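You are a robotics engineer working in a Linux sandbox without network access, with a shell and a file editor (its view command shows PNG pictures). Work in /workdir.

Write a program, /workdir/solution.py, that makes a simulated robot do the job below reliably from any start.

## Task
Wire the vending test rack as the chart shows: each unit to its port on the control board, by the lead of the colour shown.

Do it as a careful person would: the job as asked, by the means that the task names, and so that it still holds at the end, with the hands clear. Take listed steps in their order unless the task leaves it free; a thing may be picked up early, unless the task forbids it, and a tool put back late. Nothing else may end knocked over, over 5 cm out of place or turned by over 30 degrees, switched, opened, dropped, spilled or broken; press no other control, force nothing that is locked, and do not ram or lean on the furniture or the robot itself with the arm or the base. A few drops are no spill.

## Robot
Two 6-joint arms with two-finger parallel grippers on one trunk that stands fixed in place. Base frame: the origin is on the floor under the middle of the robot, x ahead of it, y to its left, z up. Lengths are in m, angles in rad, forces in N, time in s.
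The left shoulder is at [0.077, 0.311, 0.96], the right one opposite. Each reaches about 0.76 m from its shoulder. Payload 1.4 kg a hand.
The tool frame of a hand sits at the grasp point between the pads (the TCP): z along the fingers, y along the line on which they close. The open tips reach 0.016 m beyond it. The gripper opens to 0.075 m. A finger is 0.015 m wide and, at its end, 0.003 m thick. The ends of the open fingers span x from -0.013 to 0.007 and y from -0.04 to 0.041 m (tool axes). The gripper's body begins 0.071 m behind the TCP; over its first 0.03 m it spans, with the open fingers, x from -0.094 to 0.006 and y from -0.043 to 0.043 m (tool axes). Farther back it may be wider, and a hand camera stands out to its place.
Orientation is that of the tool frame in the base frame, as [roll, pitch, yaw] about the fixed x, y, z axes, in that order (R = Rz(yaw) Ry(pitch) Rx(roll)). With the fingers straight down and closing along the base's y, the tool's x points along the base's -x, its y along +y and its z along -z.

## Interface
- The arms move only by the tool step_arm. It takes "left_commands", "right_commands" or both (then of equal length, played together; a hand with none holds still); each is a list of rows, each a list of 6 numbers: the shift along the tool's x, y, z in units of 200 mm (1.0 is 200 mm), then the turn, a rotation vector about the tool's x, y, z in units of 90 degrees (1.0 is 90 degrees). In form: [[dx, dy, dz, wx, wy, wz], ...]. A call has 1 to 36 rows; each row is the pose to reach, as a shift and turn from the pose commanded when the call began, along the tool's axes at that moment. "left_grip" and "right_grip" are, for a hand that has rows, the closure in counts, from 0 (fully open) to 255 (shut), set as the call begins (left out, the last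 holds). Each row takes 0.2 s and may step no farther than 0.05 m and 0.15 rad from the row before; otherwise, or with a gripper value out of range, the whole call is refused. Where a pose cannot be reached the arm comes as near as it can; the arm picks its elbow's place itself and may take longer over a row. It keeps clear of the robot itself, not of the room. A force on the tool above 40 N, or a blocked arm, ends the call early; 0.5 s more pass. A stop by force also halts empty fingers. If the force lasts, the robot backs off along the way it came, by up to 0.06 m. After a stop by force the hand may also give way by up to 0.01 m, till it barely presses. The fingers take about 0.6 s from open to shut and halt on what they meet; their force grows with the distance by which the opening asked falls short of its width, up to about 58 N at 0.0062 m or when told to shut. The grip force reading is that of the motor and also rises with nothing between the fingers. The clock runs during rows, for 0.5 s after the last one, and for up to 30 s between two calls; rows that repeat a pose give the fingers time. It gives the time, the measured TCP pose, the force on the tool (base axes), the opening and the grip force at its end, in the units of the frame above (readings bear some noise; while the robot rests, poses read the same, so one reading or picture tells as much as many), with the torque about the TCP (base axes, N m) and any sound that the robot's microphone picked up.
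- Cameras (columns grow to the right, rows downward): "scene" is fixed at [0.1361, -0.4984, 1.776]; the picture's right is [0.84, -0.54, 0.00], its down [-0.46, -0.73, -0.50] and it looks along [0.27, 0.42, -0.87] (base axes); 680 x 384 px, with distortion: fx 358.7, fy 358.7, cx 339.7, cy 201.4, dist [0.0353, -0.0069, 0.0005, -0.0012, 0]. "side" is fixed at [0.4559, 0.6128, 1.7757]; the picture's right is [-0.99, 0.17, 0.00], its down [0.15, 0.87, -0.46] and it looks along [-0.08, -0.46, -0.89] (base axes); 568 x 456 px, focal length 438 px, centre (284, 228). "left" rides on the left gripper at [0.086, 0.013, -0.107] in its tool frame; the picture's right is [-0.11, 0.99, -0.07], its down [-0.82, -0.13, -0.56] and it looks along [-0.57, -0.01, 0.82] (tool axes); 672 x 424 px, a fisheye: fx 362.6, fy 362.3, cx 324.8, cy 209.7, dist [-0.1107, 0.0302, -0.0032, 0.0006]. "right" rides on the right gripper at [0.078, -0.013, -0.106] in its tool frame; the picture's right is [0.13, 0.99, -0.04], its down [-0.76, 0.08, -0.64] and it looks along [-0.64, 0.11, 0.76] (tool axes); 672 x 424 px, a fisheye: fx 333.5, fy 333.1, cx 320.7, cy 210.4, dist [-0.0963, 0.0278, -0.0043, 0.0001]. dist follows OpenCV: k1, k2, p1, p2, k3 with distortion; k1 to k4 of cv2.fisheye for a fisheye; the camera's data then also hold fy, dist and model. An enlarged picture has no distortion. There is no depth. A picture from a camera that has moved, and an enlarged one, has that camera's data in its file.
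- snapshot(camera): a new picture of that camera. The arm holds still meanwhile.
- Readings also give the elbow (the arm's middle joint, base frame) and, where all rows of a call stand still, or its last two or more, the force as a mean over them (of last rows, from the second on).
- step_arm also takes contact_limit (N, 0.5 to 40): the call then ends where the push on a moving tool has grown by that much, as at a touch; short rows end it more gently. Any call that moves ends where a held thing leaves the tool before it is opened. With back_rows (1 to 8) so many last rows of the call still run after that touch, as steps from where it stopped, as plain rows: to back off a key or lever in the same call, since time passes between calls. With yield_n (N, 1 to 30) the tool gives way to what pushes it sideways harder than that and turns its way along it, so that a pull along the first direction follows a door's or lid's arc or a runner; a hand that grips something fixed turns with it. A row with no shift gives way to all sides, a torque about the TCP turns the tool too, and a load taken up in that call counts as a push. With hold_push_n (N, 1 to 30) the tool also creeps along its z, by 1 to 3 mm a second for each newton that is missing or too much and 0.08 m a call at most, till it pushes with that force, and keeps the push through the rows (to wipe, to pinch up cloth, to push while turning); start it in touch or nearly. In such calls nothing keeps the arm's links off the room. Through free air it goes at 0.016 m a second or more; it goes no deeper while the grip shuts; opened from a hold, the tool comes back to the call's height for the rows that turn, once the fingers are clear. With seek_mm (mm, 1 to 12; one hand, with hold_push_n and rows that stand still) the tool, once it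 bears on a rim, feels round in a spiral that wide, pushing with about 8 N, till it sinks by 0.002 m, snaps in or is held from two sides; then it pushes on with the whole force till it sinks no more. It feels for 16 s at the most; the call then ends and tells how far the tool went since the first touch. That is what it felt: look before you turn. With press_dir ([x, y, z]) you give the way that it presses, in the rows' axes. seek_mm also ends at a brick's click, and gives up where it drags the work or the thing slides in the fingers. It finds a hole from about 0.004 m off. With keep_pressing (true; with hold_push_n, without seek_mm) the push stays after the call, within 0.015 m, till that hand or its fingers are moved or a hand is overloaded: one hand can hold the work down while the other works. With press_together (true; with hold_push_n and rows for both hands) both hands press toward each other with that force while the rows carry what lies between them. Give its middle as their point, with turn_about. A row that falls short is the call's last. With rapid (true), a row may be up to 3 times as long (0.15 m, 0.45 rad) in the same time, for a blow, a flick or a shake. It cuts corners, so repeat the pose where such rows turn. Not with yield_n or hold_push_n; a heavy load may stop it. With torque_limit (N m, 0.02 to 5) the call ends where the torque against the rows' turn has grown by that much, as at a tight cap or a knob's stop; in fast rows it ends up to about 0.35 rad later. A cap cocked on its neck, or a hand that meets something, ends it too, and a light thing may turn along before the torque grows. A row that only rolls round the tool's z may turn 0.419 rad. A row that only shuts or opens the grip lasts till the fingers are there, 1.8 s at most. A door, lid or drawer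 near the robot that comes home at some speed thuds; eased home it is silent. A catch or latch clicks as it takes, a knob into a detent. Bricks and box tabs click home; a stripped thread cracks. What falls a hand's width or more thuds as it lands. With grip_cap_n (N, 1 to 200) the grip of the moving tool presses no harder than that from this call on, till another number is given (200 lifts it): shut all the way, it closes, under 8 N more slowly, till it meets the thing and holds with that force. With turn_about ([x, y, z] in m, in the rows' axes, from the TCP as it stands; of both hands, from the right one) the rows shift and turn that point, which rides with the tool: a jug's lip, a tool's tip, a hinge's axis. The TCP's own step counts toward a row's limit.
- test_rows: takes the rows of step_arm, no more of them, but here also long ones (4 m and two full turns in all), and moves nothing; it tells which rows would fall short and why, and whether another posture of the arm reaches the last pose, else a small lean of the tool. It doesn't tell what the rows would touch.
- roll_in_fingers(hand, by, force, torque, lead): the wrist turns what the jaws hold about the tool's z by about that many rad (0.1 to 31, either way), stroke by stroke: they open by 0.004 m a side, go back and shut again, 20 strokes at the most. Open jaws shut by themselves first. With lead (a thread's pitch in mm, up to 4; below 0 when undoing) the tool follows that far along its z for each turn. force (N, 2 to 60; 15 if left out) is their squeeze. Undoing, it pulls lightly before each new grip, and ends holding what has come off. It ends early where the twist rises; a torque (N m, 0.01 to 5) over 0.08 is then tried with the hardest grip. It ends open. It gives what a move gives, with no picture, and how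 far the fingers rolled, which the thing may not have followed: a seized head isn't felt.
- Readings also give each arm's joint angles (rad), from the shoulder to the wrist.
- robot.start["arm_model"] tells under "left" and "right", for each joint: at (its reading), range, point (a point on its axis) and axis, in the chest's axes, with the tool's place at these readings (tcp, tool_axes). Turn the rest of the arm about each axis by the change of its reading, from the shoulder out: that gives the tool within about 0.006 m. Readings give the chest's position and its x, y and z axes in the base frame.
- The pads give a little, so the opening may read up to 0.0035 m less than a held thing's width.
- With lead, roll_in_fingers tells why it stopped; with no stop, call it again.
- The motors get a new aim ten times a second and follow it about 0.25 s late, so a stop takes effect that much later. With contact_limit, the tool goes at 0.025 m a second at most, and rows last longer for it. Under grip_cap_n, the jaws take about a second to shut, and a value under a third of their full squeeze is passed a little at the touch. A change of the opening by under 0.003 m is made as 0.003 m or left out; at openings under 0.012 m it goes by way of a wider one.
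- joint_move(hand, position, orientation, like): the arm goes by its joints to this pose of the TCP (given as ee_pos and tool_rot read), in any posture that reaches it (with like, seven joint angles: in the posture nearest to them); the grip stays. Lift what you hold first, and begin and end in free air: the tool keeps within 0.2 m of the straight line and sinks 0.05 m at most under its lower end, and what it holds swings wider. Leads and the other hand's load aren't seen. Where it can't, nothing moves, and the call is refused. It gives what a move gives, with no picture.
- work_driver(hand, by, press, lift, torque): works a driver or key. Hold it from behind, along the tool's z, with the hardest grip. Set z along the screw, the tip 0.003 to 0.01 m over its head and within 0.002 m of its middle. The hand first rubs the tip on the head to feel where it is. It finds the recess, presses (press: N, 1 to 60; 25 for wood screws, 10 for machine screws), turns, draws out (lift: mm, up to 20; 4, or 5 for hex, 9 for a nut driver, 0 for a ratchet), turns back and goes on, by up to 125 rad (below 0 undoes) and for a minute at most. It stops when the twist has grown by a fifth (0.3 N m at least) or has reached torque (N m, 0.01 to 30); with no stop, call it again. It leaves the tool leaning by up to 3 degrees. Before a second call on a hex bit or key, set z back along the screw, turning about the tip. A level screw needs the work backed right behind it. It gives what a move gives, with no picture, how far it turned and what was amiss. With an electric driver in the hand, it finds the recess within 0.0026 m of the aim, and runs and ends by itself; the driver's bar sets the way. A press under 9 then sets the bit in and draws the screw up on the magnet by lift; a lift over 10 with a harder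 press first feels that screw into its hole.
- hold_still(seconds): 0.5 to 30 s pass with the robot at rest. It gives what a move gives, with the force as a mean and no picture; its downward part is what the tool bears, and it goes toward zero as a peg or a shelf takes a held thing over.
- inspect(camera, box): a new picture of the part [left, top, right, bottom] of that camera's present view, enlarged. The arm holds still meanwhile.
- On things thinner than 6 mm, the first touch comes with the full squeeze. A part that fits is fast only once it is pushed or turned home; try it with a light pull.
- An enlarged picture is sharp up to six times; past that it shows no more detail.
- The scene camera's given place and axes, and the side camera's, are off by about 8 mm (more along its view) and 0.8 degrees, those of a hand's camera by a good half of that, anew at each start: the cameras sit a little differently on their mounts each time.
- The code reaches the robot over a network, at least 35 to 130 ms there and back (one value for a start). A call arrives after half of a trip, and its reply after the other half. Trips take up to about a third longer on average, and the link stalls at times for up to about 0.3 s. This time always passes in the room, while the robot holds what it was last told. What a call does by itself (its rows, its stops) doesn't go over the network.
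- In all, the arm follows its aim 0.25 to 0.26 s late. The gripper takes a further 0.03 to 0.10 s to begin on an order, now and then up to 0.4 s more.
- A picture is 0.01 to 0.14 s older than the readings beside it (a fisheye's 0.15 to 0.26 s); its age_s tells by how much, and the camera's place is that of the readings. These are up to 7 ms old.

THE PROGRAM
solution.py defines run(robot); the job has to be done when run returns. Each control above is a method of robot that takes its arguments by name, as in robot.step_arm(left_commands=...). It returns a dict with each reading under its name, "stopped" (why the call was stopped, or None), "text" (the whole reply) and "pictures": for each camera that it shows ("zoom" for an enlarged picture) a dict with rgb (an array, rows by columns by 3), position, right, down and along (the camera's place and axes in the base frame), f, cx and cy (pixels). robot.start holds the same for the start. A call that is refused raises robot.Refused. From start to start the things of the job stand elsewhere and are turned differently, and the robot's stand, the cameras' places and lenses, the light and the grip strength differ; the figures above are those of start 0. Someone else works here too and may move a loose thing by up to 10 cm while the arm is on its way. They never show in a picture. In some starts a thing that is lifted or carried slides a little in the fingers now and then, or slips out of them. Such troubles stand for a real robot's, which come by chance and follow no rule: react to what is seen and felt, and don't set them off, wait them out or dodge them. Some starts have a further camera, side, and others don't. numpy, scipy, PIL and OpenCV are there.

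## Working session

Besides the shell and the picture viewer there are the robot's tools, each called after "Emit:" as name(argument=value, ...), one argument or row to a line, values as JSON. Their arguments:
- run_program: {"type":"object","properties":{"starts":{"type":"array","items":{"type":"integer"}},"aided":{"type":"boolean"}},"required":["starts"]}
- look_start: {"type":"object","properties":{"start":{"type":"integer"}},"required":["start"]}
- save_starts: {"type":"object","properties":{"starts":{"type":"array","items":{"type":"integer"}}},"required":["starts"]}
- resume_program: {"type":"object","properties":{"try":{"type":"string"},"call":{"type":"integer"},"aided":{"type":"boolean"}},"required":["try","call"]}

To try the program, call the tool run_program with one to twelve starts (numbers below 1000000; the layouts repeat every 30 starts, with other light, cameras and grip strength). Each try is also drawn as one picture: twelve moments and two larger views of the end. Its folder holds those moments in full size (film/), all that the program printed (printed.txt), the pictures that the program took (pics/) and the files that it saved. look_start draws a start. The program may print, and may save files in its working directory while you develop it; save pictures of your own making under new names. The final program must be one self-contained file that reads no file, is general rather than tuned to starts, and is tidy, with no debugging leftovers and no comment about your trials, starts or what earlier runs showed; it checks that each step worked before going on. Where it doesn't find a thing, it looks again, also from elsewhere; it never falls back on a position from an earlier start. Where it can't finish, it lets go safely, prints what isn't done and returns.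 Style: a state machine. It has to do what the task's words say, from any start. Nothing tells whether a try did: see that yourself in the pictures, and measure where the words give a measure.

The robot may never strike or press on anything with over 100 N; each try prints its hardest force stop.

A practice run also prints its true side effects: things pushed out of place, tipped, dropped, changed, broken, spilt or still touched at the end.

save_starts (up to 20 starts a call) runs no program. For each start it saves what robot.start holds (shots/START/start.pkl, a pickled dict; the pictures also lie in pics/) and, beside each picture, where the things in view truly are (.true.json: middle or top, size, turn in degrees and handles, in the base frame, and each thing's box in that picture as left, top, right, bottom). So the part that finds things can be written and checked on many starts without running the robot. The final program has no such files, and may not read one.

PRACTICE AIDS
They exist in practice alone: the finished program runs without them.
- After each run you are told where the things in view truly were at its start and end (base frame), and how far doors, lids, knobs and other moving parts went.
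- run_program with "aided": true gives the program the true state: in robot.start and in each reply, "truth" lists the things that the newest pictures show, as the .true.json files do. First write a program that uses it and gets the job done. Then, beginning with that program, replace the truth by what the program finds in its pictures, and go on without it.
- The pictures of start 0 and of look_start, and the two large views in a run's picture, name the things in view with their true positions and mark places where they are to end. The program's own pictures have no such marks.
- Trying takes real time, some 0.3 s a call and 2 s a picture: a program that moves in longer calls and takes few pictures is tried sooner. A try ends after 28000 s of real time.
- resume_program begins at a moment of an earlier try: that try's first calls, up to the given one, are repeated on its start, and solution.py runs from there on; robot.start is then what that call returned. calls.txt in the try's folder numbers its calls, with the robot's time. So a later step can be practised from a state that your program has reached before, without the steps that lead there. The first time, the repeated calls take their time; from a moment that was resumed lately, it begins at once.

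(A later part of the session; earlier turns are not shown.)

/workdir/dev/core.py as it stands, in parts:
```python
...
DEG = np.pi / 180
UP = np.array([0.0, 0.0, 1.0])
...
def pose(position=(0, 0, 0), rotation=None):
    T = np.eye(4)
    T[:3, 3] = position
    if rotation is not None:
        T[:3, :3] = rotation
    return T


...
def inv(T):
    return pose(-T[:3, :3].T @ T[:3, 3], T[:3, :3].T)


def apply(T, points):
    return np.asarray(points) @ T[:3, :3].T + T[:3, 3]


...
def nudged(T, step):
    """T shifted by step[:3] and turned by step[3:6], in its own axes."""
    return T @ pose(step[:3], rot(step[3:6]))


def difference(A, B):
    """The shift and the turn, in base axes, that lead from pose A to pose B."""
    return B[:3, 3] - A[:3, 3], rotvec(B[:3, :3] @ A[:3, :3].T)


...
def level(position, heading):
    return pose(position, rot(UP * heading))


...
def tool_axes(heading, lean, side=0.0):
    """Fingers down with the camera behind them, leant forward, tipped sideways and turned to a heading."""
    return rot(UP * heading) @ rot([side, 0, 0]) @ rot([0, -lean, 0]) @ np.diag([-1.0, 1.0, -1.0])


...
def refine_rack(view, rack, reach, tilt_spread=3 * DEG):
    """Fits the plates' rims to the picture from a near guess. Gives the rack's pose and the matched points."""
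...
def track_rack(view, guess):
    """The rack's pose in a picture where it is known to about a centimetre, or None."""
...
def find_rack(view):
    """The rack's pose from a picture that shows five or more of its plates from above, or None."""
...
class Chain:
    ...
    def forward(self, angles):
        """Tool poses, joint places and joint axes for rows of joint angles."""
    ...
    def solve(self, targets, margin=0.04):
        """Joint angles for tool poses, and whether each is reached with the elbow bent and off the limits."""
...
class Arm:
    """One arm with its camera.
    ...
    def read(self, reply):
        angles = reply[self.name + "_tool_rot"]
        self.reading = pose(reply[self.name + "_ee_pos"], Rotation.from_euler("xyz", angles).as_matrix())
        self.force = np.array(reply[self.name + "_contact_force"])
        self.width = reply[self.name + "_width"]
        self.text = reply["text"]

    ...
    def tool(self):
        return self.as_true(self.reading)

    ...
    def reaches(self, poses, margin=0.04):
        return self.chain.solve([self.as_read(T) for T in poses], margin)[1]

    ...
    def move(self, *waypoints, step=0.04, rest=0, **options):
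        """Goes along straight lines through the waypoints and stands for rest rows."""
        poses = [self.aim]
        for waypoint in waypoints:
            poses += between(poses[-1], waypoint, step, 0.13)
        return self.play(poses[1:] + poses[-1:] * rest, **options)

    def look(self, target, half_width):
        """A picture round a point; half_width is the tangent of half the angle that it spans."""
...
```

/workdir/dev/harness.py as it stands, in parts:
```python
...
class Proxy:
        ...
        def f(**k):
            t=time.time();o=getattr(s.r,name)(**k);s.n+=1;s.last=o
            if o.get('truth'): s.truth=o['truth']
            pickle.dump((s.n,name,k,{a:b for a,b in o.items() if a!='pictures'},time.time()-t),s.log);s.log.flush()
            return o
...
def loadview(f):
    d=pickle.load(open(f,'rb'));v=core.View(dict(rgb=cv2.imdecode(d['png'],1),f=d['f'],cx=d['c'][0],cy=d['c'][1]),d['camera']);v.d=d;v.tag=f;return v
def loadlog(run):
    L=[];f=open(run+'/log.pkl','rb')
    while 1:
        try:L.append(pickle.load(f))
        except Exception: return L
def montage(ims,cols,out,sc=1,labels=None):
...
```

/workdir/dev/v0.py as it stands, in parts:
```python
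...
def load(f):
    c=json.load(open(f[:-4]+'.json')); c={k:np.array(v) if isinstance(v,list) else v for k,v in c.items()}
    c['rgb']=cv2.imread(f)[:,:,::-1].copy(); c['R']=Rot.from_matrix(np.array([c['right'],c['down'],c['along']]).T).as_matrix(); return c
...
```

Emit:
run_program(
  starts=[0,1,2],
  aided=true,
)

```text
start 0: the program ran to its end; ended at 25 s after 22 calls; force stops 0; side effects: none; picture: runs/007_start0/film.png
truly, at the start (base frame, m): yellow lead middle [0.387, 0.415, 0.741]; yellow plug middle [0.453, 0.5, 0.745], turned -57.0 degrees; yellow plug middle [0.491, 0.442, 0.745], turned -57.0 degrees; blue lead middle [0.314, 0.175, 0.741]; blue plug middle [0.396, 0.21, 0.745], turned -90.0 degrees; blue plug middle [0.395, 0.14, 0.745], turned -90.0 degrees; green lead middle [0.325, -0.036, 0.741]; green plug middle [0.404, 0.004, 0.745], turned -86.0 degrees; green plug middle [0.409, -0.066, 0.745], turned -86.0 degrees; white lead middle [0.61, -0.132, 0.74]; white plug middle [0.723, -0.141, 0.745], turned -113.0 degrees; white plug middle [0.696, -0.205, 0.745], turned -113.0 degrees; red lead middle [0.594, -0.445, 0.738]; red plug middle [0.688, -0.37, 0.745], turned -68.0 degrees; red plug middle [0.715, -0.435, 0.745], turned -68.0 degrees
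truly, at the end (base frame, m): yellow lead middle [0.387, 0.415, 0.741]; yellow plug middle [0.453, 0.5, 0.745], turned -57.0 degrees; yellow plug middle [0.491, 0.442, 0.745], turned -57.0 degrees; blue lead middle [0.314, 0.175, 0.741]; blue plug middle [0.396, 0.21, 0.745], turned -90.0 degrees; blue plug middle [0.395, 0.14, 0.745], turned -90.0 degrees; green lead middle [0.325, -0.036, 0.741]; green plug middle [0.404, 0.004, 0.745], turned -86.0 degrees; green plug middle [0.409, -0.066, 0.745], turned -86.0 degrees; white lead middle [0.61, -0.132, 0.74]; white plug middle [0.723, -0.141, 0.745], turned -113.0 degrees; white plug middle [0.696, -0.205, 0.745], turned -113.0 degrees; red lead middle [0.594, -0.445, 0.738]; red plug middle [0.688, -0.37, 0.745], turned -68.0 degrees; red plug middle [0.715, -0.435, 0.745], turned -68.0 degrees

start 1: the program ran to its end; ended at 25 s after 22 calls; force stops 0; side effects: none; picture: runs/007_start1/film.png
truly, at the start (base frame, m): yellow lead middle [0.605, 0.386, 0.741]; yellow plug middle [0.684, 0.422, 0.745], turned -64.0 degrees; yellow plug middle [0.714, 0.359, 0.745], turned -64.0 degrees; blue lead middle [0.413, 0.141, 0.741]; blue plug middle [0.488, 0.188, 0.745], turned -82.0 degrees; blue plug middle [0.498, 0.118, 0.745], turned -82.0 degrees; green lead middle [0.427, -0.077, 0.741]; green plug middle [0.505, -0.036, 0.745], turned -85.0 degrees; green plug middle [0.511, -0.105, 0.745], turned -85.0 degrees; white lead middle [0.681, -0.253, 0.741]; white plug middle [0.785, -0.208, 0.745], turned -85.0 degrees; white plug middle [0.791, -0.278, 0.745], turned -85.0 degrees; red lead middle [0.76, -0.512, 0.731]; red plug middle [0.835, -0.422, 0.745], turned -55.0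 degrees; red plug middle [0.876, -0.479, 0.745], turned -55.0 degrees
truly, at the end (base frame, m): yellow lead middle [0.605, 0.386, 0.741]; yellow plug middle [0.684, 0.422, 0.745], turned -64.0 degrees; yellow plug middle [0.714, 0.359, 0.745], turned -64.0 degrees; blue lead middle [0.413, 0.141, 0.741]; blue plug middle [0.488, 0.188, 0.745], turned -82.0 degrees; blue plug middle [0.498, 0.118, 0.745], turned -82.0 degrees; green lead middle [0.427, -0.077, 0.741]; green plug middle [0.505, -0.036, 0.745], turned -85.0 degrees; green plug middle [0.511, -0.105, 0.745], turned -85.0 degrees; white lead middle [0.681, -0.253, 0.741]; white plug middle [0.785, -0.208, 0.745], turned -85.0 degrees; white plug middle [0.791, -0.278, 0.745], turned -85.0 degrees; red lead middle [0.76, -0.512, 0.731]; red plug middle [0.835, -0.422, 0.745], turned -55.0 degrees; red plug middle [0.876, -0.479, 0.745], turned -55.0 degrees

start 2: the program ran to its end; ended at 26 s after 22 calls; force stops 0; side effects: none; picture: runs/007_start2/film.png
truly, at the start (base frame, m): yellow lead middle [0.662, 0.443, 0.745]; yellow plug middle [0.769, 0.444, 0.749], turned -108.0 degrees; yellow plug middle [0.748, 0.378, 0.749], turned -108.0 degrees; blue lead middle [0.364, 0.169, 0.745]; blue plug middle [0.449, 0.193, 0.749], turned -98.0 degrees; blue plug middle [0.439, 0.124, 0.749], turned -98.0 degrees; green lead middle [0.344, -0.091, 0.745]; green plug middle [0.427, -0.059, 0.749], turned -92.0 degrees; green plug middle [0.424, -0.129, 0.749], turned -92.0 degrees; white lead middle [0.461, -0.336, 0.746]; white plug middle [0.574, -0.296, 0.749], turned -81.0 degrees; white plug middle [0.561, -0.344, 0.75], turned -73.0 degrees; red lead middle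 [0.504, -0.411, 0.747]; red plug middle [0.621, -0.417, 0.749], turned -106.0 degrees; red plug middle [0.61, -0.465, 0.749], turned -106.0 degrees
truly, at the end (base frame, m): yellow lead middle [0.662, 0.443, 0.745]; yellow plug middle [0.769, 0.444, 0.749], turned -108.0 degrees; yellow plug middle [0.748, 0.378, 0.749], turned -108.0 degrees; blue lead middle [0.364, 0.169, 0.745]; blue plug middle [0.449, 0.193, 0.749], turned -98.0 degrees; blue plug middle [0.439, 0.124, 0.749], turned -98.0 degrees; green lead middle [0.344, -0.091, 0.745]; green plug middle [0.427, -0.059, 0.749], turned -92.0 degrees; green plug middle [0.424, -0.129, 0.749], turned -92.0 degrees; white lead middle [0.461, -0.336, 0.746]; white plug middle [0.574, -0.296, 0.749], turned -81.0 degrees; white plug middle [0.561, -0.344, 0.75], turned -73.0 degrees; red lead middle [0.504, -0.411, 0.747]; red plug middle [0.621, -0.417, 0.749], turned -106.0 degrees; red plug middle [0.61, -0.465, 0.749], turned -106.0 degrees
```

```bash
cd /workdir; ls -l --time-style=full-iso runs/*/out.txt runs/*/log.pkl; tail runs/*/out.txt; ls runs/*start0/v
```

```text
-rw-r--r-- 1 agent agent 80696 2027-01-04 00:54:20.525168445 +0000 runs/007_start0/log.pkl
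-rw-r--r-- 1 agent agent    91 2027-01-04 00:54:11.000891074 +0000 runs/007_start0/out.txt
-rw-r--r-- 1 agent agent 80497 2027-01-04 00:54:21.886395364 +0000 runs/007_start1/log.pkl
-rw-r--r-- 1 agent agent    91 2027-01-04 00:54:11.832891105 +0000 runs/007_start1/out.txt
-rw-r--r-- 1 agent agent 80558 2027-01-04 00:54:21.617046710 +0000 runs/007_start2/log.pkl
-rw-r--r-- 1 agent agent    91 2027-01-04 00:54:11.884891107 +0000 runs/007_start2/out.txt
==> runs/007_start0/out.txt <==
left [447.6  66.4 783.8] rpy[ 0.8 -0.1  1.4]
right [428.7  57.7 768.1] rpy[-2.6  2.9  4.7]

==> runs/007_start1/out.txt <==
left [557.3  30.7 775.9] rpy[ 0.1  1.2 -1.8]
right [550.5  49.6 781.5] rpy[-0.3  1.3  5.4]

==> runs/007_start2/out.txt <==
left [509.8  55.1 786.2] rpy[-1.   0.4 -1.8]
right [509.2  79.9 817.6] rpy[ 4.8 -3.8 -5.8]
0004_l_run.pkl
0005_l_run.pkl
0007_l_run.pkl
0009_l_run.pkl
0011_l_run.pkl
0014_r_run.pkl
0015_r_run.pkl
0017_r_run.pkl
0019_r_run.pkl
0021_r_run.pkl
```

```bash
cd /workdir; cat > tmp/vm.py <<'E'
import sys; sys.path.insert(0,'/workdir/dev')
from harness import *
fs=sys.argv[3:]
montage([loadview(f).rgb[::-1,::-1] for f in fs],int(sys.argv[1]),'/workdir/tmp/a.png',float(sys.argv[2]),[f.split('start')[-1].split('/')[0]+' '+os.path.basename(f)[:-4] for f in fs])
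E
python3 tmp/vm.py 5 .58 runs/007_start0/v/*.pkl  runs/007_start1/v/00{17,19,21}*.pkl runs/007_start2/v/00{09,11}*.pkl
python3 - <<'E'
import sys; sys.path.insert(0,'/workdir/dev')
from harness import *
from core import *
st=pickle.load(open('shots/0/start.pkl','rb'))
class R: start=st
for n in ('left','right'):
  a=Arm(R,n)
  for k,name,kw,o,t in loadlog('runs/007_start0'):
    if n+'_commands' in kw:
        a.read(o);q=np.array(o[n+'_joint angles'])[a.chain.used];T=a.chain.forward(q[None])[0][0];d=difference(T,a.reading);t0=time.time();s=a.chain.solve(a.reading)
        print(d[0]*1000,d[1]/DEG,s[0][0]-q,s[1],q,round(t,1),round(time.time()-t0,3))
E
```

```text
[ 0.0795 -0.1845 -0.098 ] [0.0042 0.0093 0.0078] [ 0.0009 -0.0002  0.0005 -0.0005  0.0004  0.001 ] [ True] [-0.634 -0.141  1.869  1.131  1.368 -0.602] 0.8 0.004
[ 0.1171  0.1741 -0.0874] [-0.0196  0.0819  0.0401] [-0.001   0.0009 -0.0011  0.0013 -0.0011  0.0002] [ True] [0.63  0.284 1.712 0.738 1.848 0.571] 1.8 0.003
[ 0.0278 -0.4557 -0.0949] [-0.079   0.0362 -0.0199] [ 0.0003  0.0009 -0.0009  0.0002 -0.001   0.0012] [ True] [0.723 0.042 1.937 0.353 2.142 0.478] 1.0 0.003
[ 0.0488 -0.2869  0.0417] [-0.0314 -0.0222 -0.0701] [ 0.0003 -0.      0.     -0.0005 -0.0008 -0.0006] [ True] [0.211 0.632 1.028 0.991 1.574 0.002] 1.2 0.003
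[-0.3176  0.1413 -0.1343] [ 0.0068  0.035  -0.0762] [-0.0006 -0.0007  0.0015 -0.0003 -0.0006 -0.0018] [ True] [-0.436  0.621  1.037  0.988  1.571  0.   ] 1.6 0.003
[-0.0136  0.2553  0.1127] [-0.0155  0.0683  0.0255] [-0.0005  0.0016 -0.002   0.0015  0.0004 -0.0002] [ True] [-0.621 -0.147  1.871  1.124  1.375 -0.588] 1.3 0.001
[-0.1533 -0.1659  0.1058] [0.0307 0.0502 0.0551] [-0.0009  0.001  -0.0015  0.0018 -0.0004 -0.0018] [ True] [-0.628 -0.141  1.868  1.131  1.37  -0.6  ] 0.8 0.001
[-0.0111  0.0607  0.293 ] [ 0.0487 -0.0469 -0.033 ] [ 0.0001 -0.001   0.0003 -0.0003  0.0001  0.0007] [ True] [0.63  0.283 1.716 0.742 1.845 0.574] 1.8 0.003
[-0.0282  0.1966  0.2795] [ 0.0058 -0.0952 -0.1019] [ 0.0013  0.0001 -0.0004 -0.0001  0.003   0.0017] [ True] [0.721 0.038 1.943 0.349 2.138 0.471] 1.1 0.003
[-0.2308 -0.0906  0.4577] [ 0.0369 -0.0181 -0.0106] [-0.0003 -0.0015  0.0007  0.0003 -0.0005  0.0002] [ True] [0.208 0.644 1.    1.009 1.573 0.   ] 1.2 0.003
[-0.2041 -0.2509  0.9574] [-0.0275 -0.0781  0.004 ] [-0.0007 -0.0015 -0.001   0.0011 -0.0005 -0.0006] [ True] [-0.431  0.634  1.011  1.007  1.573  0.005] 1.6 0.002
[-0.2967 -0.0136 -0.2031] [ 0.0284  0.0167 -0.0482] [-0.0008 -0.0005  0.0012 -0.0002 -0.0002  0.0001] [ True] [-0.63  -0.136  1.859  1.126  1.368 -0.595] 1.4 0.002
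```

View /workdir/tmp/a.png

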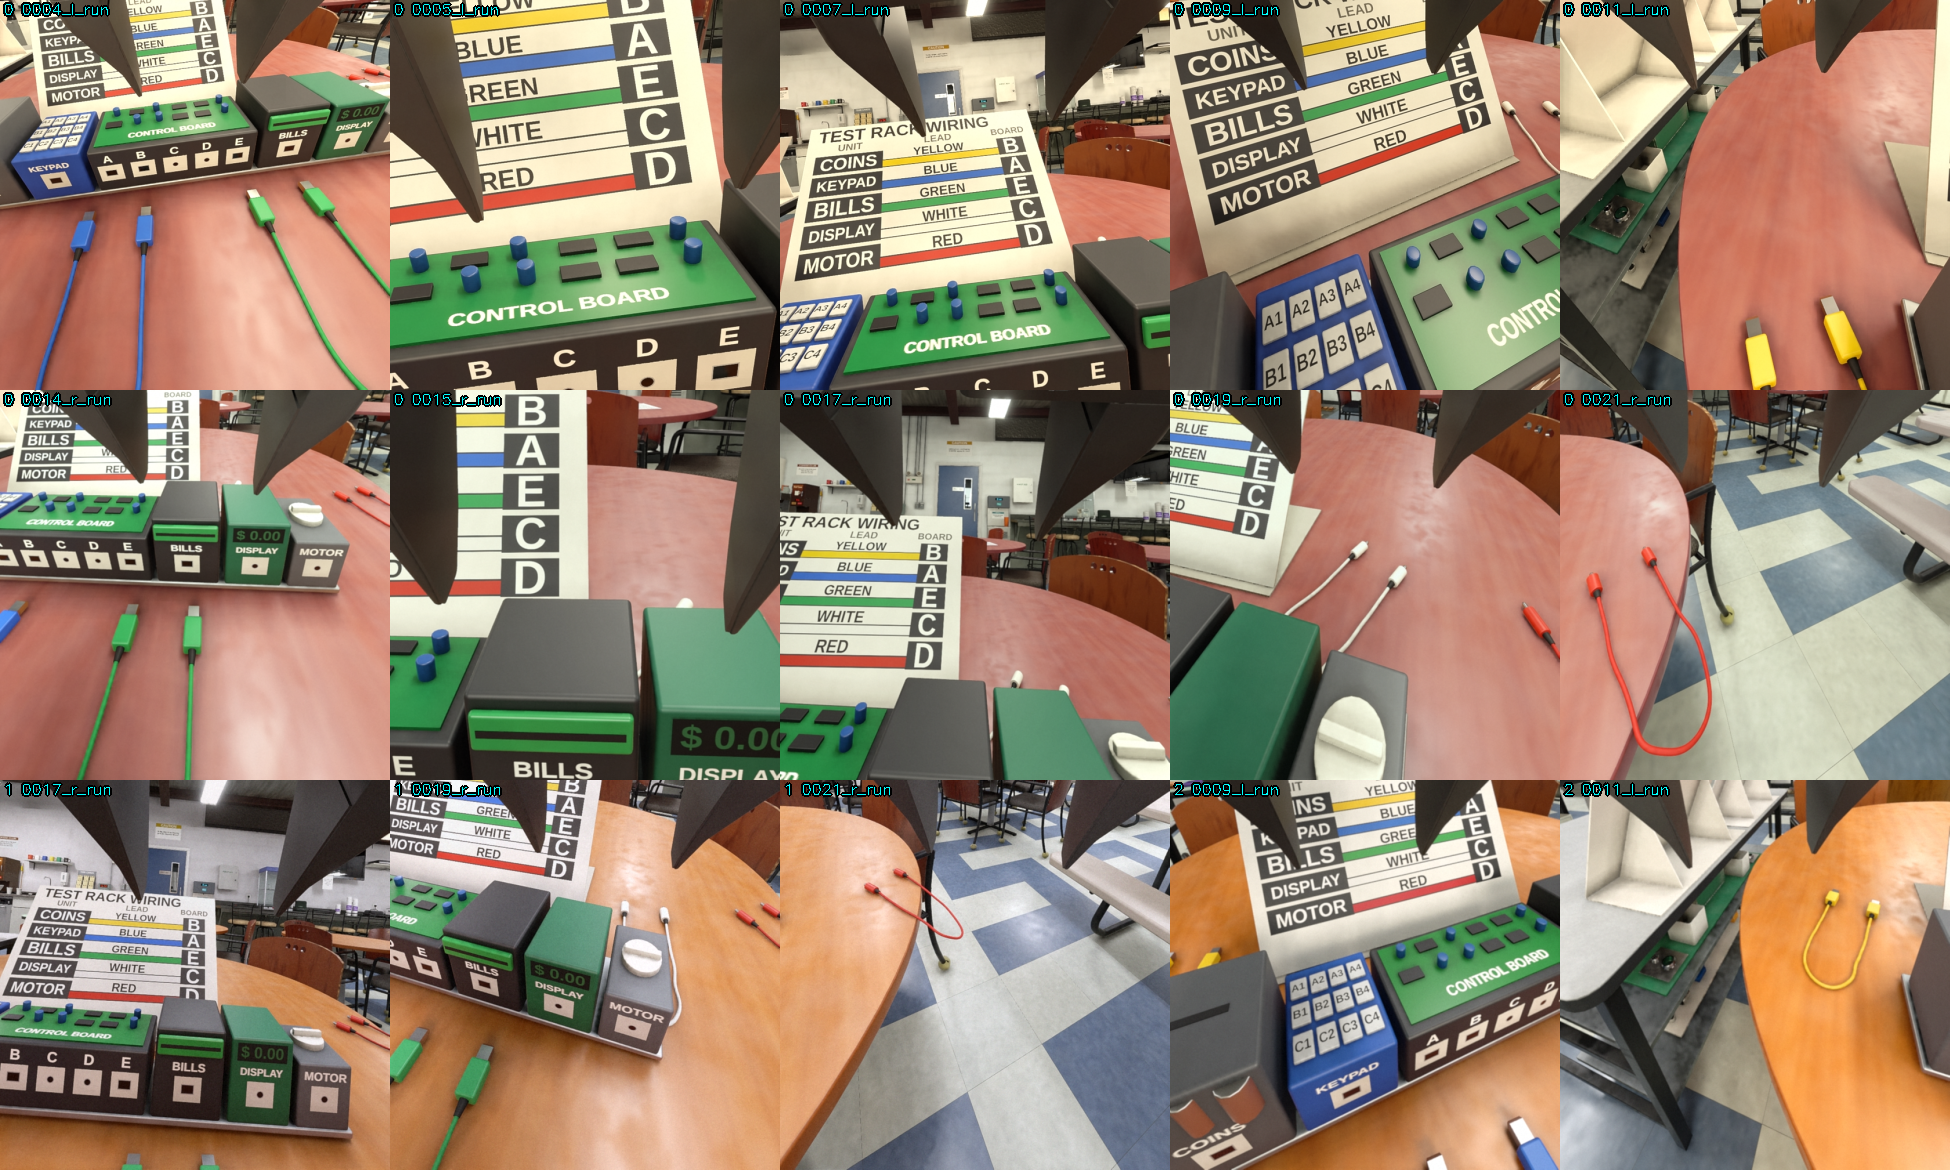

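```bash
cd /workdir; cat > solution.py <<'E'
import sys; sys.path.insert(0,'/workdir/dev')
from harness import *
from core import *
def run(robot):
    sys.stdout=open('out.txt','w',1)
    robot=Proxy(robot);rng=np.random.default_rng(0)
    arms=[Arm(robot,n) for n in ('left','right')]
    for a in arms: a.move(pose([.28,a.side*.45,1.0],tool_axes(0,20*DEG)))
    for a in arms:
        s=a.side;k=0
        while k<24:
            y=rng.uniform(-.05,.42);h=rng.uniform(-30,30)-y*90
            T=pose([rng.uniform(.3,.41),s*y,rng.uniform(.80,.98)],tool_axes(s*h*DEG,rng.uniform(15,42)*DEG))
            if not a.reaches([T])[0]: continue
            k+=1;a.move(T,rest=1)
            a.look(apply(a.tool@a.mount,[0,-.3,1]),.9)
        T=pose([.40,s*.1,.80],tool_axes(0,40*DEG));a.move(T,rest=1)
        q=a.chain.solve(T)[0][0]
        for d in [0,4,8,12,16,14,12,10,8,6,4,2,0,-4,-8,-12,-16,-14,-12,-10,-8,-6,-4,-2,0]:
            a.move(a.chain.forward((q+d*.001*np.array([1,1,-1,1,1,1]))[None])[0][0],rest=1)
            a.look(apply(a.tool@a.mount,[0,0,1]),.7)
        a.move(pose([.28,a.side*.45,1.0],tool_axes(0,20*DEG)))
E
cat > tmp/err.py <<'E'
import sys,glob; sys.path.insert(0,'/workdir/dev')
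from harness import *
from core import *
out={}
for run in sorted(glob.glob('runs/008_*')):
  s=int(run.split('start')[1])
  class R: start=pickle.load(open(f'shots/{s}/start.pkl','rb'))
  for n in ('left','right'):
    a=Arm(R,n);D=[];last=None
    for k,f in enumerate(sorted(glob.glob(f'{run}/v/*_{n[0]}_*'))):
        v=loadview(f);r=find_rack(v) if k<24 else None
        if r is None and last is not None: r=track_rack(v,last)
        if r is None: print('miss',f);continue
        r,m=refine_rack(v,r,.001,10*DEG);last=r
        D.append((k,a.chain.solve(v.d['reading'],0)[0][0],v.d['reading'],inv(r)@v.camera,m.sum()))
    out[s,n]=(a.chain,a.mount,D);print(s,n,[d[-1].item() for d in D])
pickle.dump(out,open('tmp/err.pkl','wb'))
E
```

```text
(no output)
```

Emit:
run_program(
  starts=[2,3,4],
  aided=true,
)

```text
start 2: the program ran to its end; ended at 169 s after 202 calls; force stops 0; side effects: none; picture: runs/008_start2/film.png
truly, at the start (base frame, m): yellow lead middle [0.662, 0.443, 0.745]; yellow plug middle [0.769, 0.444, 0.749], turned -108.0 degrees; yellow plug middle [0.748, 0.378, 0.749], turned -108.0 degrees; blue lead middle [0.364, 0.169, 0.745]; blue plug middle [0.449, 0.193, 0.749], turned -98.0 degrees; blue plug middle [0.439, 0.124, 0.749], turned -98.0 degrees; green lead middle [0.344, -0.091, 0.745]; green plug middle [0.427, -0.059, 0.749], turned -92.0 degrees; green plug middle [0.424, -0.129, 0.749], turned -92.0 degrees; white lead middle [0.461, -0.336, 0.746]; white plug middle [0.574, -0.296, 0.749], turned -81.0 degrees; white plug middle [0.561, -0.344, 0.75], turned -73.0 degrees; red lead middle [0.504, -0.411, 0.747]; red plug middle [0.621, -0.417, 0.749], turned -106.0 degrees; red plug middle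 [0.61, -0.465, 0.749], turned -106.0 degrees
truly, at the end (base frame, m): yellow lead middle [0.662, 0.443, 0.745]; yellow plug middle [0.769, 0.444, 0.749], turned -108.0 degrees; yellow plug middle [0.748, 0.378, 0.749], turned -108.0 degrees; blue lead middle [0.364, 0.169, 0.745]; blue plug middle [0.449, 0.193, 0.749], turned -98.0 degrees; blue plug middle [0.439, 0.124, 0.749], turned -98.0 degrees; green lead middle [0.344, -0.091, 0.745]; green plug middle [0.427, -0.059, 0.749], turned -92.0 degrees; green plug middle [0.424, -0.129, 0.749], turned -92.0 degrees; white lead middle [0.461, -0.336, 0.746]; white plug middle [0.574, -0.296, 0.749], turned -81.0 degrees; white plug middle [0.561, -0.344, 0.75], turned -73.0 degrees; red lead middle [0.504, -0.411, 0.747]; red plug middle [0.621, -0.417, 0.749], turned -106.0 degrees; red plug middle [0.61, -0.465, 0.749], turned -106.0 degrees

start 3: the program ran to its end; ended at 177 s after 202 calls; force stops 0; side effects: none; picture: runs/008_start3/film.png
truly, at the start (base frame, m): yellow lead middle [0.667, 0.417, 0.734]; yellow plug middle [0.774, 0.426, 0.739], turned -104.0 degrees; yellow plug middle [0.758, 0.358, 0.739], turned -104.0 degrees; blue lead middle [0.354, 0.133, 0.734]; blue plug middle [0.436, 0.166, 0.739], turned -92.0 degrees; blue plug middle [0.434, 0.096, 0.739], turned -91.0 degrees; green lead middle [0.341, 0.009, 0.734]; green plug middle [0.427, 0.03, 0.739], turned -100.0 degrees; green plug middle [0.415, -0.039, 0.739], turned -100.0 degrees; white lead middle [0.505, -0.281, 0.734]; white plug middle [0.616, -0.257, 0.739], turned -96.0 degrees; white plug middle [0.609, -0.327, 0.739], turned -96.0 degrees; red lead middle [0.574, -0.451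, 0.734]; red plug middle [0.69, -0.418, 0.739], turned -91.0 degrees; red plug middle [0.689, -0.488, 0.739], turned -91.0 degrees; vending test rack middle [0.534, 0.071, 0.794], turned -91.0 degrees
truly, at the end (base frame, m): yellow lead middle [0.667, 0.417, 0.734]; yellow plug middle [0.774, 0.426, 0.739], turned -104.0 degrees; yellow plug middle [0.758, 0.358, 0.739], turned -104.0 degrees; blue lead middle [0.354, 0.133, 0.734]; blue plug middle [0.436, 0.166, 0.739], turned -92.0 degrees; blue plug middle [0.434, 0.096, 0.739], turned -91.0 degrees; green lead middle [0.341, 0.009, 0.734]; green plug middle [0.427, 0.03, 0.739], turned -100.0 degrees; green plug middle [0.415, -0.039, 0.739], turned -100.0 degrees; white lead middle [0.505, -0.281, 0.734]; white plug middle [0.616, -0.257, 0.739], turned -96.0 degrees; white plug middle [0.609, -0.327, 0.739], turned -96.0 degrees; red lead middle [0.574, -0.451, 0.734]; red plug middle [0.69, -0.418, 0.739], turned -91.0 degrees; red plug middle [0.689, -0.488, 0.739], turned -91.0 degrees

start 4: the program ran to its end; ended at 161 s after 202 calls; force stops 0; side effects: none; picture: runs/008_start4/film.png
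truly, at the start (base frame, m): yellow lead middle [0.644, 0.364, 0.736]; yellow plug middle [0.734, 0.343, 0.74], turned -105.0 degrees; yellow plug middle [0.716, 0.276, 0.74], turned -105.0 degrees; blue lead middle [0.382, 0.082, 0.736]; blue plug middle [0.47, 0.088, 0.74], turned -109.0 degrees; blue plug middle [0.447, 0.022, 0.74], turned -109.0 degrees; green lead middle [0.373, -0.069, 0.736]; green plug middle [0.461, -0.063, 0.74], turned -109.0 degrees; green plug middle [0.438, -0.129, 0.74], turned -109.0 degrees; white lead middle [0.582, -0.348, 0.736]; white plug middle [0.677, -0.286, 0.74], turned -75.0 degrees; white plug middle [0.695, -0.354, 0.74], turned -75.0 degrees; red lead middle [0.581, -0.497, 0.736]; red plug middle [0.697, -0.465, 0.74], turned -92.0 degrees; red plug middle [0.695, -0.535, 0.74], turned -92.0 degrees
truly, at the end (base frame, m): yellow lead middle [0.644, 0.364, 0.736]; yellow plug middle [0.734, 0.343, 0.74], turned -105.0 degrees; yellow plug middle [0.716, 0.276, 0.74], turned -105.0 degrees; blue lead middle [0.382, 0.082, 0.736]; blue plug middle [0.47, 0.088, 0.74], turned -109.0 degrees; blue plug middle [0.447, 0.022, 0.74], turned -109.0 degrees; green lead middle [0.373, -0.069, 0.736]; green plug middle [0.461, -0.063, 0.74], turned -109.0 degrees; green plug middle [0.438, -0.129, 0.74], turned -109.0 degrees; white lead middle [0.582, -0.348, 0.736]; white plug middle [0.677, -0.286, 0.74], turned -75.0 degrees; white plug middle [0.695, -0.354, 0.74], turned -75.0 degrees; red lead middle [0.581, -0.497, 0.736]; red plug middle [0.697, -0.465, 0.74], turned -92.0 degrees; red plug middle [0.695, -0.535, 0.74], turned -92.0 degrees
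```

```bash
cd /workdir; time python3 tmp/err.py
```

```text
miss runs/008_start2/v/0004_l_run.pkl
2 left [342, 309, 273, 237, 267, 315, 334, 242, 248, 211, 226, 251, 214, 283, 332, 326, 227, 282, 255, 327, 261, 267, 284, 199, 196, 192, 191, 189, 185, 186, 185, 184, 187, 184, 185, 184, 195, 192, 192, 197, 197, 198, 200, 200, 201, 199, 192, 196]
miss runs/008_start2/v/0104_r_run.pkl
miss runs/008_start2/v/0106_r_run.pkl
miss runs/008_start2/v/0118_r_run.pkl
miss runs/008_start2/v/0130_r_run.pkl
miss runs/008_start2/v/0132_r_run.pkl
miss runs/008_start2/v/0136_r_run.pkl
miss runs/008_start2/v/0144_r_run.pkl
miss runs/008_start2/v/0153_r_run.pkl
miss runs/008_start2/v/0155_r_run.pkl
miss runs/008_start2/v/0157_r_run.pkl
miss runs/008_start2/v/0159_r_run.pkl
miss runs/008_start2/v/0161_r_run.pkl
miss runs/008_start2/v/0163_r_run.pkl
miss runs/008_start2/v/0165_r_run.pkl
miss runs/008_start2/v/0167_r_run.pkl
miss runs/008_start2/v/0169_r_run.pkl
miss runs/008_start2/v/0171_r_run.pkl
miss runs/008_start2/v/0173_r_run.pkl
miss runs/008_start2/v/0175_r_run.pkl
miss runs/008_start2/v/0177_r_run.pkl
miss runs/008_start2/v/0179_r_run.pkl
miss runs/008_start2/v/0181_r_run.pkl
miss runs/008_start2/v/0183_r_run.pkl
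miss runs/008_start2/v/0185_r_run.pkl
miss runs/008_start2/v/0187_r_run.pkl
miss runs/008_start2/v/0189_r_run.pkl
2 right [242, 211, 68, 129, 72, 332, 349, 128, 249, 300, 180, 74, 252, 199, 60, 56, 228, 47, 100, 104, 100, 100, 104]
miss runs/008_start3/v/0004_l_run.pkl
3 left [351, 269, 278, 231, 265, 321, 312, 259, 180, 142, 230, 246, 171, 286, 307, 343, 261, 285, 297, 312, 262, 217, 264, 180, 181, 180, 168, 169, 168, 169, 167, 169, 167, 169, 167, 164, 176, 185, 181, 180, 183, 184, 183, 182, 184, 180, 180, 181]
3 right [303, 189, 279, 216, 215, 115, 329, 172, 337, 335, 151, 208, 186, 302, 276, 331, 278, 143, 315, 196, 150, 315, 322, 327, 152, 153, 156, 156, 157, 157, 157, 161, 163, 163, 160, 159, 155, 154, 153, 152, 149, 146, 151, 147, 147, 149, 148, 154, 151]
4 left [210, 302, 245, 221, 246, 216, 295, 303, 249, 167, 116, 225, 263, 162, 224, 266, 320, 215, 203, 311, 307, 222, 220, 257, 100, 190, 183, 186, 191, 186, 189, 195, 188, 193, 187, 196, 193, 192, 189, 180, 192, 196, 190, 185, 188, 192, 185, 176, 177]
4 right [318, 177, 301, 257, 231, 169, 258, 216, 319, 304, 196, 289, 301, 277, 283, 302, 200, 189, 285, 240, 140, 260, 195, 324, 160, 169, 161, 164, 161, 164, 168, 160, 165, 164, 158, 164, 153, 157, 161, 161, 165, 169, 163, 163, 166, 165, 164, 161, 168]
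real	1m0.864s
user	0m59.870s
sys	0m1.147s
```

```bash
cd /workdir; cat > tmp/err2.py <<'E'
import sys,glob; sys.path.insert(0,'/workdir/dev')
from harness import *
from core import *
np.set_printoptions(precision=2)
out=pickle.load(open('tmp/err.pkl','rb'))
for s in (2,3,4):
  for mode in ('tool','joint','joint+sag'):
    def res(x,rep=False):
        r=[];rack=level(x[:3],x[3])
        for i,n in enumerate(('left','right')):
            ch,m,D=out[s,n];D=[d for d in D if d[0]<25 and d[-1]>=145];p=x[4+15*i:19+15*i]
            Q=np.array([d[1] for d in D]);T,pl,ax=ch.forward(Q)
            com=(pl[:,-1]+T[:,:3,3])/2;tau=(np.cross(com[:,None]-pl,-UP)*ax).sum(2)
            dq=np.zeros_like(Q);dq[:,1:4]=tau[:,1:4]*p[12:15]
            T=ch.forward(Q+p[:6]+dq)[0]
            e=np.array([np.r_[difference(t@nudged(m,p[6:12])@inv(m),rack@d[3]@inv(m))] for t,d in zip(T,D)])
            if rep: print(s,n,mode,'rms',e.std(0)*[1e3,1e3,1e3,57,57,57],'dq',p[:6]/DEG,'mount',p[6:9]*1e3,p[9:12]/DEG,p[12:])
            r+= [(e/[.002,.002,.002,.008,.008,.008]).ravel(),p[:6]/(.04 if mode!='tool' else 1e-6),p[6:9]/.005,p[9:12]/(.1 if mode=='tool' else .02),p[12:]/(.05 if 'sag' in mode else 1e-6)]
        return np.concatenate(r)
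    x=least_squares(res,np.r_[.5,.05,.78,0,np.zeros(30)],loss='soft_l1').x;res(x,True);print('  rack',x[:3]*1000,x[3]/DEG)
for key in ((3,'left'),(4,'right')):
    ch,m,D=out[key];D=[d for d in D if d[0]>=24];q0=D[0][1];A=D[0][2]@m@inv(D[0][3])
    cmd=[0,4,8,12,16,14,12,10,8,6,4,2,0,-4,-8,-12,-16,-14,-12,-10,-8,-6,-4,-2,0]
    qc=ch.solve(pose([.40,.1 if key[1]=='left' else -.1,.80],tool_axes(0,40*DEG)))[0][0]
    for d in D:
        e=difference(d[2],A@d[3]@inv(m));print('%3d'%cmd[d[0]-24],np.round((d[1]-qc)*[1,1,-1,1,1,1]*1000-cmd[d[0]-24],1),np.round(e[0]*1000,1),np.round(e[1]/DEG,1))
E
python3 tmp/err2.py; python3 tmp/vm.py 4 .6 runs/008_start2/v/0{004,104,130,155}*
```

```text
2 left tool rms [0.77 0.8  0.88 0.19 0.17 0.11] dq [-0.  0.  0.  0.  0. -0.] mount [ 8.3  -1.05 -4.17] [-0.44 -1.29  2.05] [0. 0. 0.]
2 right tool rms [4.16 7.4  5.13 3.33 0.66 0.22] dq [-0.  0.  0.  0.  0. -0.] mount [-11.46   2.76  10.18] [ 4.42  1.41 -1.03] [0. 0. 0.]
  rack [506.63  59.06 788.03] -4.003011125719427
2 left joint rms [0.58 0.69 0.97 0.19 0.15 0.12] dq [ 2.31 -0.16  0.09  0.14  0.09 -2.18] mount [ 1.88 -0.9  -3.82] [-0.57  0.01  0.24] [0. 0. 0.]
2 right joint rms [1.43 1.92 4.84 0.6  0.39 0.16] dq [-2.35 -0.04  0.83  4.5  -0.29 -1.69] mount [-0.29  0.07  3.98] [-0.25 -0.29 -0.72] [ 0. -0.  0.]
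  rack [495.55  40.37 788.46] -6.243520103711093
2 left joint+sag rms [0.55 0.65 0.72 0.17 0.15 0.12] dq [ 2.33 -0.8  -0.11  0.09  0.18 -2.11] mount [ 1.72 -0.95 -3.71] [-0.59 -0.05  0.2 ] [0.03 0.02 0.02]
2 right joint+sag rms [1.44 1.91 4.84 0.6  0.39 0.16] dq [-2.34 -0.17  0.9   4.5  -0.28 -1.72] mount [-0.38 -0.03  3.92] [-0.26 -0.29 -0.7 ] [ 0.01 -0.    0.  ]
  rack [495.3   40.36 788.45] -6.210553848247081
3 left tool rms [1.61 4.16 1.88 1.95 0.31 0.19] dq [-0.  0.  0.  0.  0.  0.] mount [0.31 3.12 4.95] [ 2.17  0.5  -1.72] [0. 0. 0.]
3 right tool rms [3.74 4.37 1.2  0.38 1.02 0.2 ] dq [-0.  0.  0.  0.  0.  0.] mount [3.76 0.26 3.14] [ 0.   -0.07 -2.  ] [0. 0. 0.]
  rack [487.76  69.57 776.77] -1.4710403172698587
3 left joint rms [0.68 0.85 0.93 0.25 0.16 0.12] dq [-0.93  0.07  0.1   2.79 -0.42  1.22] mount [-2.18  0.24 -0.23] [-0.26  0.27  0.19] [0. 0. 0.]
3 right joint rms [4.05 4.45 1.46 0.26 0.17 0.14] dq [ 1.13 -0.1   0.21  0.91  1.38 -0.48] mount [6.72 0.7  0.43] [-0.72  0.34 -0.59] [0. 0. 0.]
  rack [475.99  75.15 778.17] -0.5651710613009845
3 left joint+sag rms [0.59 0.84 0.69 0.24 0.15 0.13] dq [-0.82 -0.41 -0.3   2.69 -0.34  1.29] mount [-2.35  0.31 -0.07] [-0.29  0.21  0.15] [0.03 0.03 0.02]
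3 right joint+sag rms [3.77 4.42 1.34 0.23 0.17 0.14] dq [ 1.13 -1.07  0.12  0.89  1.49 -0.43] mount [6.44 0.32 0.4 ] [-0.75  0.39 -0.5 ] [0.05 0.01 0.02]
  rack [475.64  74.33 777.97] -0.6257399092082064
4 left tool rms [0.82 1.7  1.32 0.97 0.74 0.18] dq [ 0. -0. -0. -0.  0.  0.] mount [-11.47   1.07  -9.99] [-1.66  3.31 -2.31] [-0. -0. -0.]
4 right tool rms [0.97 2.46 1.5  1.07 0.54 0.22] dq [ 0. -0. -0. -0.  0. -0.] mount [-1.14 -2.89  1.37] [-1.38  0.9  -2.29] [-0. -0. -0.]
  rack [515.37  33.7  778.79] -5.879899783269772
4 left joint rms [0.67 0.85 1.14 0.23 0.13 0.14] dq [ 0.77 -0.05 -0.02 -1.26  1.53  4.1 ] mount [-0.7   1.92 -6.72] [-0.7   0.32 -0.29] [0. 0. 0.]
4 right joint rms [0.93 2.47 1.1  0.34 0.17 0.27] dq [ 0.26 -0.11  0.02 -0.96  1.53 -1.67] mount [ 0.02 -2.86  3.84] [-0.38  0.29 -0.28] [0. 0. 0.]
  rack [521.98  31.26 777.7 ] -6.045254849956708
4 left joint+sag rms [0.52 0.83 0.64 0.21 0.14 0.15] dq [ 0.89 -0.85 -0.37 -1.33  1.65  4.22] mount [-0.98  2.17 -6.73] [-0.7   0.22 -0.33] [0.04 0.03 0.02]
4 right joint+sag rms [0.85 2.38 0.86 0.3  0.16 0.28] dq [ 0.26 -1.18  0.18 -0.95  1.62 -1.66] mount [-0.16 -3.02  3.57] [-0.34  0.33 -0.21] [0.05 0.   0.01]
  rack [521.23  30.4  777.98] -6.085180329093179
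  0 [-1.9 -7.9  1.1  0.9 -1.5  2.4] [-0. -0.  0.] [ 0.  0. -0.]
  4 [-2.  -6.  -2.2 -2.  -3.5 -0.7] [ 0.   0.1 -0.1] [ 0.   0.1 -0. ]
  8 [-3.3 -7.2 -6.  -3.4 -6.4 -4.2] [ 0.   0.2 -0.3] [ 0.1  0.1 -0. ]
 12 [-3.7 -8.5 -6.8 -6.2 -9.  -7. ] [-0.   0.3 -0.2] [ 0.1 -0.  -0. ]
 16 [-2.5 -5.4 -3.1 -1.9 -5.2 -2.5] [-0.   0.3 -0.3] [ 0.1 -0.1 -0. ]
 14 [-0.5 -3.4 -1.1  0.1 -3.2 -0.5] [-0.   0.2 -0.3] [ 0.1 -0.1 -0. ]
 12 [-0.4 -1.8  0.9  2.9 -1.2  0.4] [-0.5 -0.4 -0.4] [ 0.1  0.  -0.1]
 10 [1.3 0.4 2.6 4.6 0.9 2.6] [-0.5 -0.5 -0.3] [ 0.1 -0.1 -0.1]
  8 [1.9 1.8 4.2 6.8 2.9 3.4] [-0.7 -1.1 -0.4] [ 0.1 -0.  -0.2]
  6 [3.9 3.8 6.2 8.8 4.9 5.4] [-0.7 -1.1 -0.4] [ 0.1 -0.  -0.2]
  4 [ 5.1  6.   8.4 10.8  6.8  6. ] [-0.8 -1.2 -0.3] [ 0.1  0.  -0.2]
  2 [ 3.9  3.5  1.7  0.5  0.8 -0. ] [-0.5 -0.5 -0.5] [ 0.1 -0.1 -0.2]
  0 [3.7 5.  3.5 2.4 2.5 1.5] [-0.9 -1.1 -0.6] [ 0.1 -0.  -0.3]
 -4 [4.  7.6 7.8 7.4 4.4 2.3] [-1.4 -1.3 -0.8] [ 0.  -0.1 -0.3]
 -8 [3.8 3.1 4.9 9.4 5.5 5.2] [-1.2 -1.6 -0.7] [ 0.  -0.1 -0.3]
-12 [ 1.4  7.   7.   7.   0.6 -0.2] [-1.3 -1.6 -0.6] [ 0.   0.  -0.2]
-16 [1.8 6.7 8.  9.8 2.3 0.2] [-1.5 -1.8 -0.8] [-0.   0.  -0.2]
-14 [ 1.4  4.8  6.1  8.1  0.5 -1.2] [-1.2 -1.2 -0.8] [-0.  -0.  -0.2]
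-12 [ 0.1  3.   4.5  5.7 -1.6 -3. ] [-1.  -0.9 -0.7] [ 0.   0.  -0.2]
-10 [-1.9  1.   2.5  3.7 -3.6 -5. ] [-1.  -0.9 -0.7] [-0.   0.  -0.2]
 -8 [-1.9 -1.   0.4  1.7 -5.6 -6.2] [-0.6 -0.2 -0.7] [ 0.   0.  -0.1]
 -6 [-2.9 -2.4 -1.6 -2.  -7.4 -7.5] [-0.4  0.  -0.4] [ 0.  0. -0.]
 -4 [-1.5 -4.6 -3.9  0.5 -4.8  0.5] [-0.1  0.  -0.2] [ 0.   0.1 -0. ]
 -2 [-3.3 -6.8 -6.3 -1.6 -6.8 -1.4] [-0.   0.  -0.3] [ 0.   0.1 -0. ]
  0 [-5.1 -7.3 -8.2 -4.  -8.7 -3.3] [ 0.   0.1 -0.2] [ 0.   0.1 -0. ]
  0 [-4.8 -9.6 -7.4 -3.6 -5.8 -5.6] [0. 0. 0.] [-0. -0. -0.]
  4 [-3.6 -8.5 -9.6 -8.1 -7.7 -5.8] [ 0.4 -0.7  0.2] [-0.  0. -0.]
  8 [-2.9 -4.5  3.7  6.7 -3.5 -4.1] [-0.2 -0.2 -0.2] [ 0.  -0.1  0. ]
 12 [-3.4 -7.4 -1.7  1.5 -5.3 -4.6] [ 0.1 -0.1  0.1] [ 0.  -0.1  0. ]
 16 [-3.5 -8.2 -4.4 -1.9 -6.8 -4.2] [-0.1  0.1 -0. ] [ 0. -0.  0.]
 14 [-2.4 -6.1 -2.3  0.1 -5.  -2.6] [-0.3  0.3 -0. ] [ 0.  -0.   0.1]
 12 [-2.1 -4.5 -1.6  1.1 -3.4 -0.9] [-0.4  0.9  0.2] [0.  0.1 0.1]
 10 [-0.1 -2.5  0.4  3.1 -1.4  1.1] [-0.4  0.9  0.1] [-0.   0.   0.1]
  8 [ 0.9 -0.4  2.6  5.2  0.6  3. ] [-0.6  1.2  0.1] [0.  0.  0.2]
  6 [1.8 1.2 5.2 8.2 2.7 4.8] [-0.9  1.6 -0.1] [0.  0.  0.3]
  4 [ 2.9  3.3  7.3 10.2  4.6  6.5] [-1.1  1.7 -0.1] [0.  0.  0.3]
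  2 [ 4.   5.4  9.5 12.2  6.6  8.3] [-1.1  1.7 -0.1] [0.  0.  0.3]
  0 [ 1.9  7.7 11.4 14.1  7.2  7. ] [-1.1  1.6 -0.4] [-0.  -0.1  0.2]
 -4 [1.2 6.4 5.  5.  1.3 4.1] [-1.3  1.4 -0.1] [-0.  -0.1  0.2]
 -8 [2.4 9.7 8.1 8.6 3.4 5. ] [-1.1  1.5 -0. ] [-0.   0.   0.2]
-12 [ 2.1  7.7 10.7 13.   5.7  5.7] [-1.2  1.7 -0.2] [-0.   0.1  0.2]
-16 [-1.4  4.1  2.8  4.3 -1.4  1.8] [-1.1  1.6 -0.1] [-0.  -0.   0.2]
-14 [-2.2  2.2  1.1  2.6 -3.2  0.1] [-0.9  1.1 -0.2] [-0.  -0.   0.2]
-12 [-2.4  0.2  2.8  9.1 -4.6 -1.1] [-0.7  0.6 -0.4] [-0.  -0.1  0.1]
-10 [-3.5 -1.9  0.6  7.1 -6.6 -2.8] [-0.4  0.3 -0.4] [-0.  -0.1  0. ]
 -8 [-4.8 -3.9 -1.3  5.1 -8.5 -4.4] [-0.3  0.1 -0.3] [-0. -0.  0.]
 -6 [ -6.7  -5.5  -3.2   2.3 -10.7  -6.5] [-0.4  0.  -0.3] [-0.  -0.1 -0. ]
 -4 [ 1.5 -5.   2.7 10.1  0.7 -0.4] [ 0.  -0.4  0.1] [ 0.   0.2 -0.1]
 -2 [-1.2 -6.8  0.6  8.1 -0.7 -1.7] [-0.1 -0.  -0.1] [0. 0. 0.]
  0 [-3.2 -8.8 -1.4  6.1 -2.7 -3.7] [-0.1 -0.   0.1] [0.  0.1 0. ]
```

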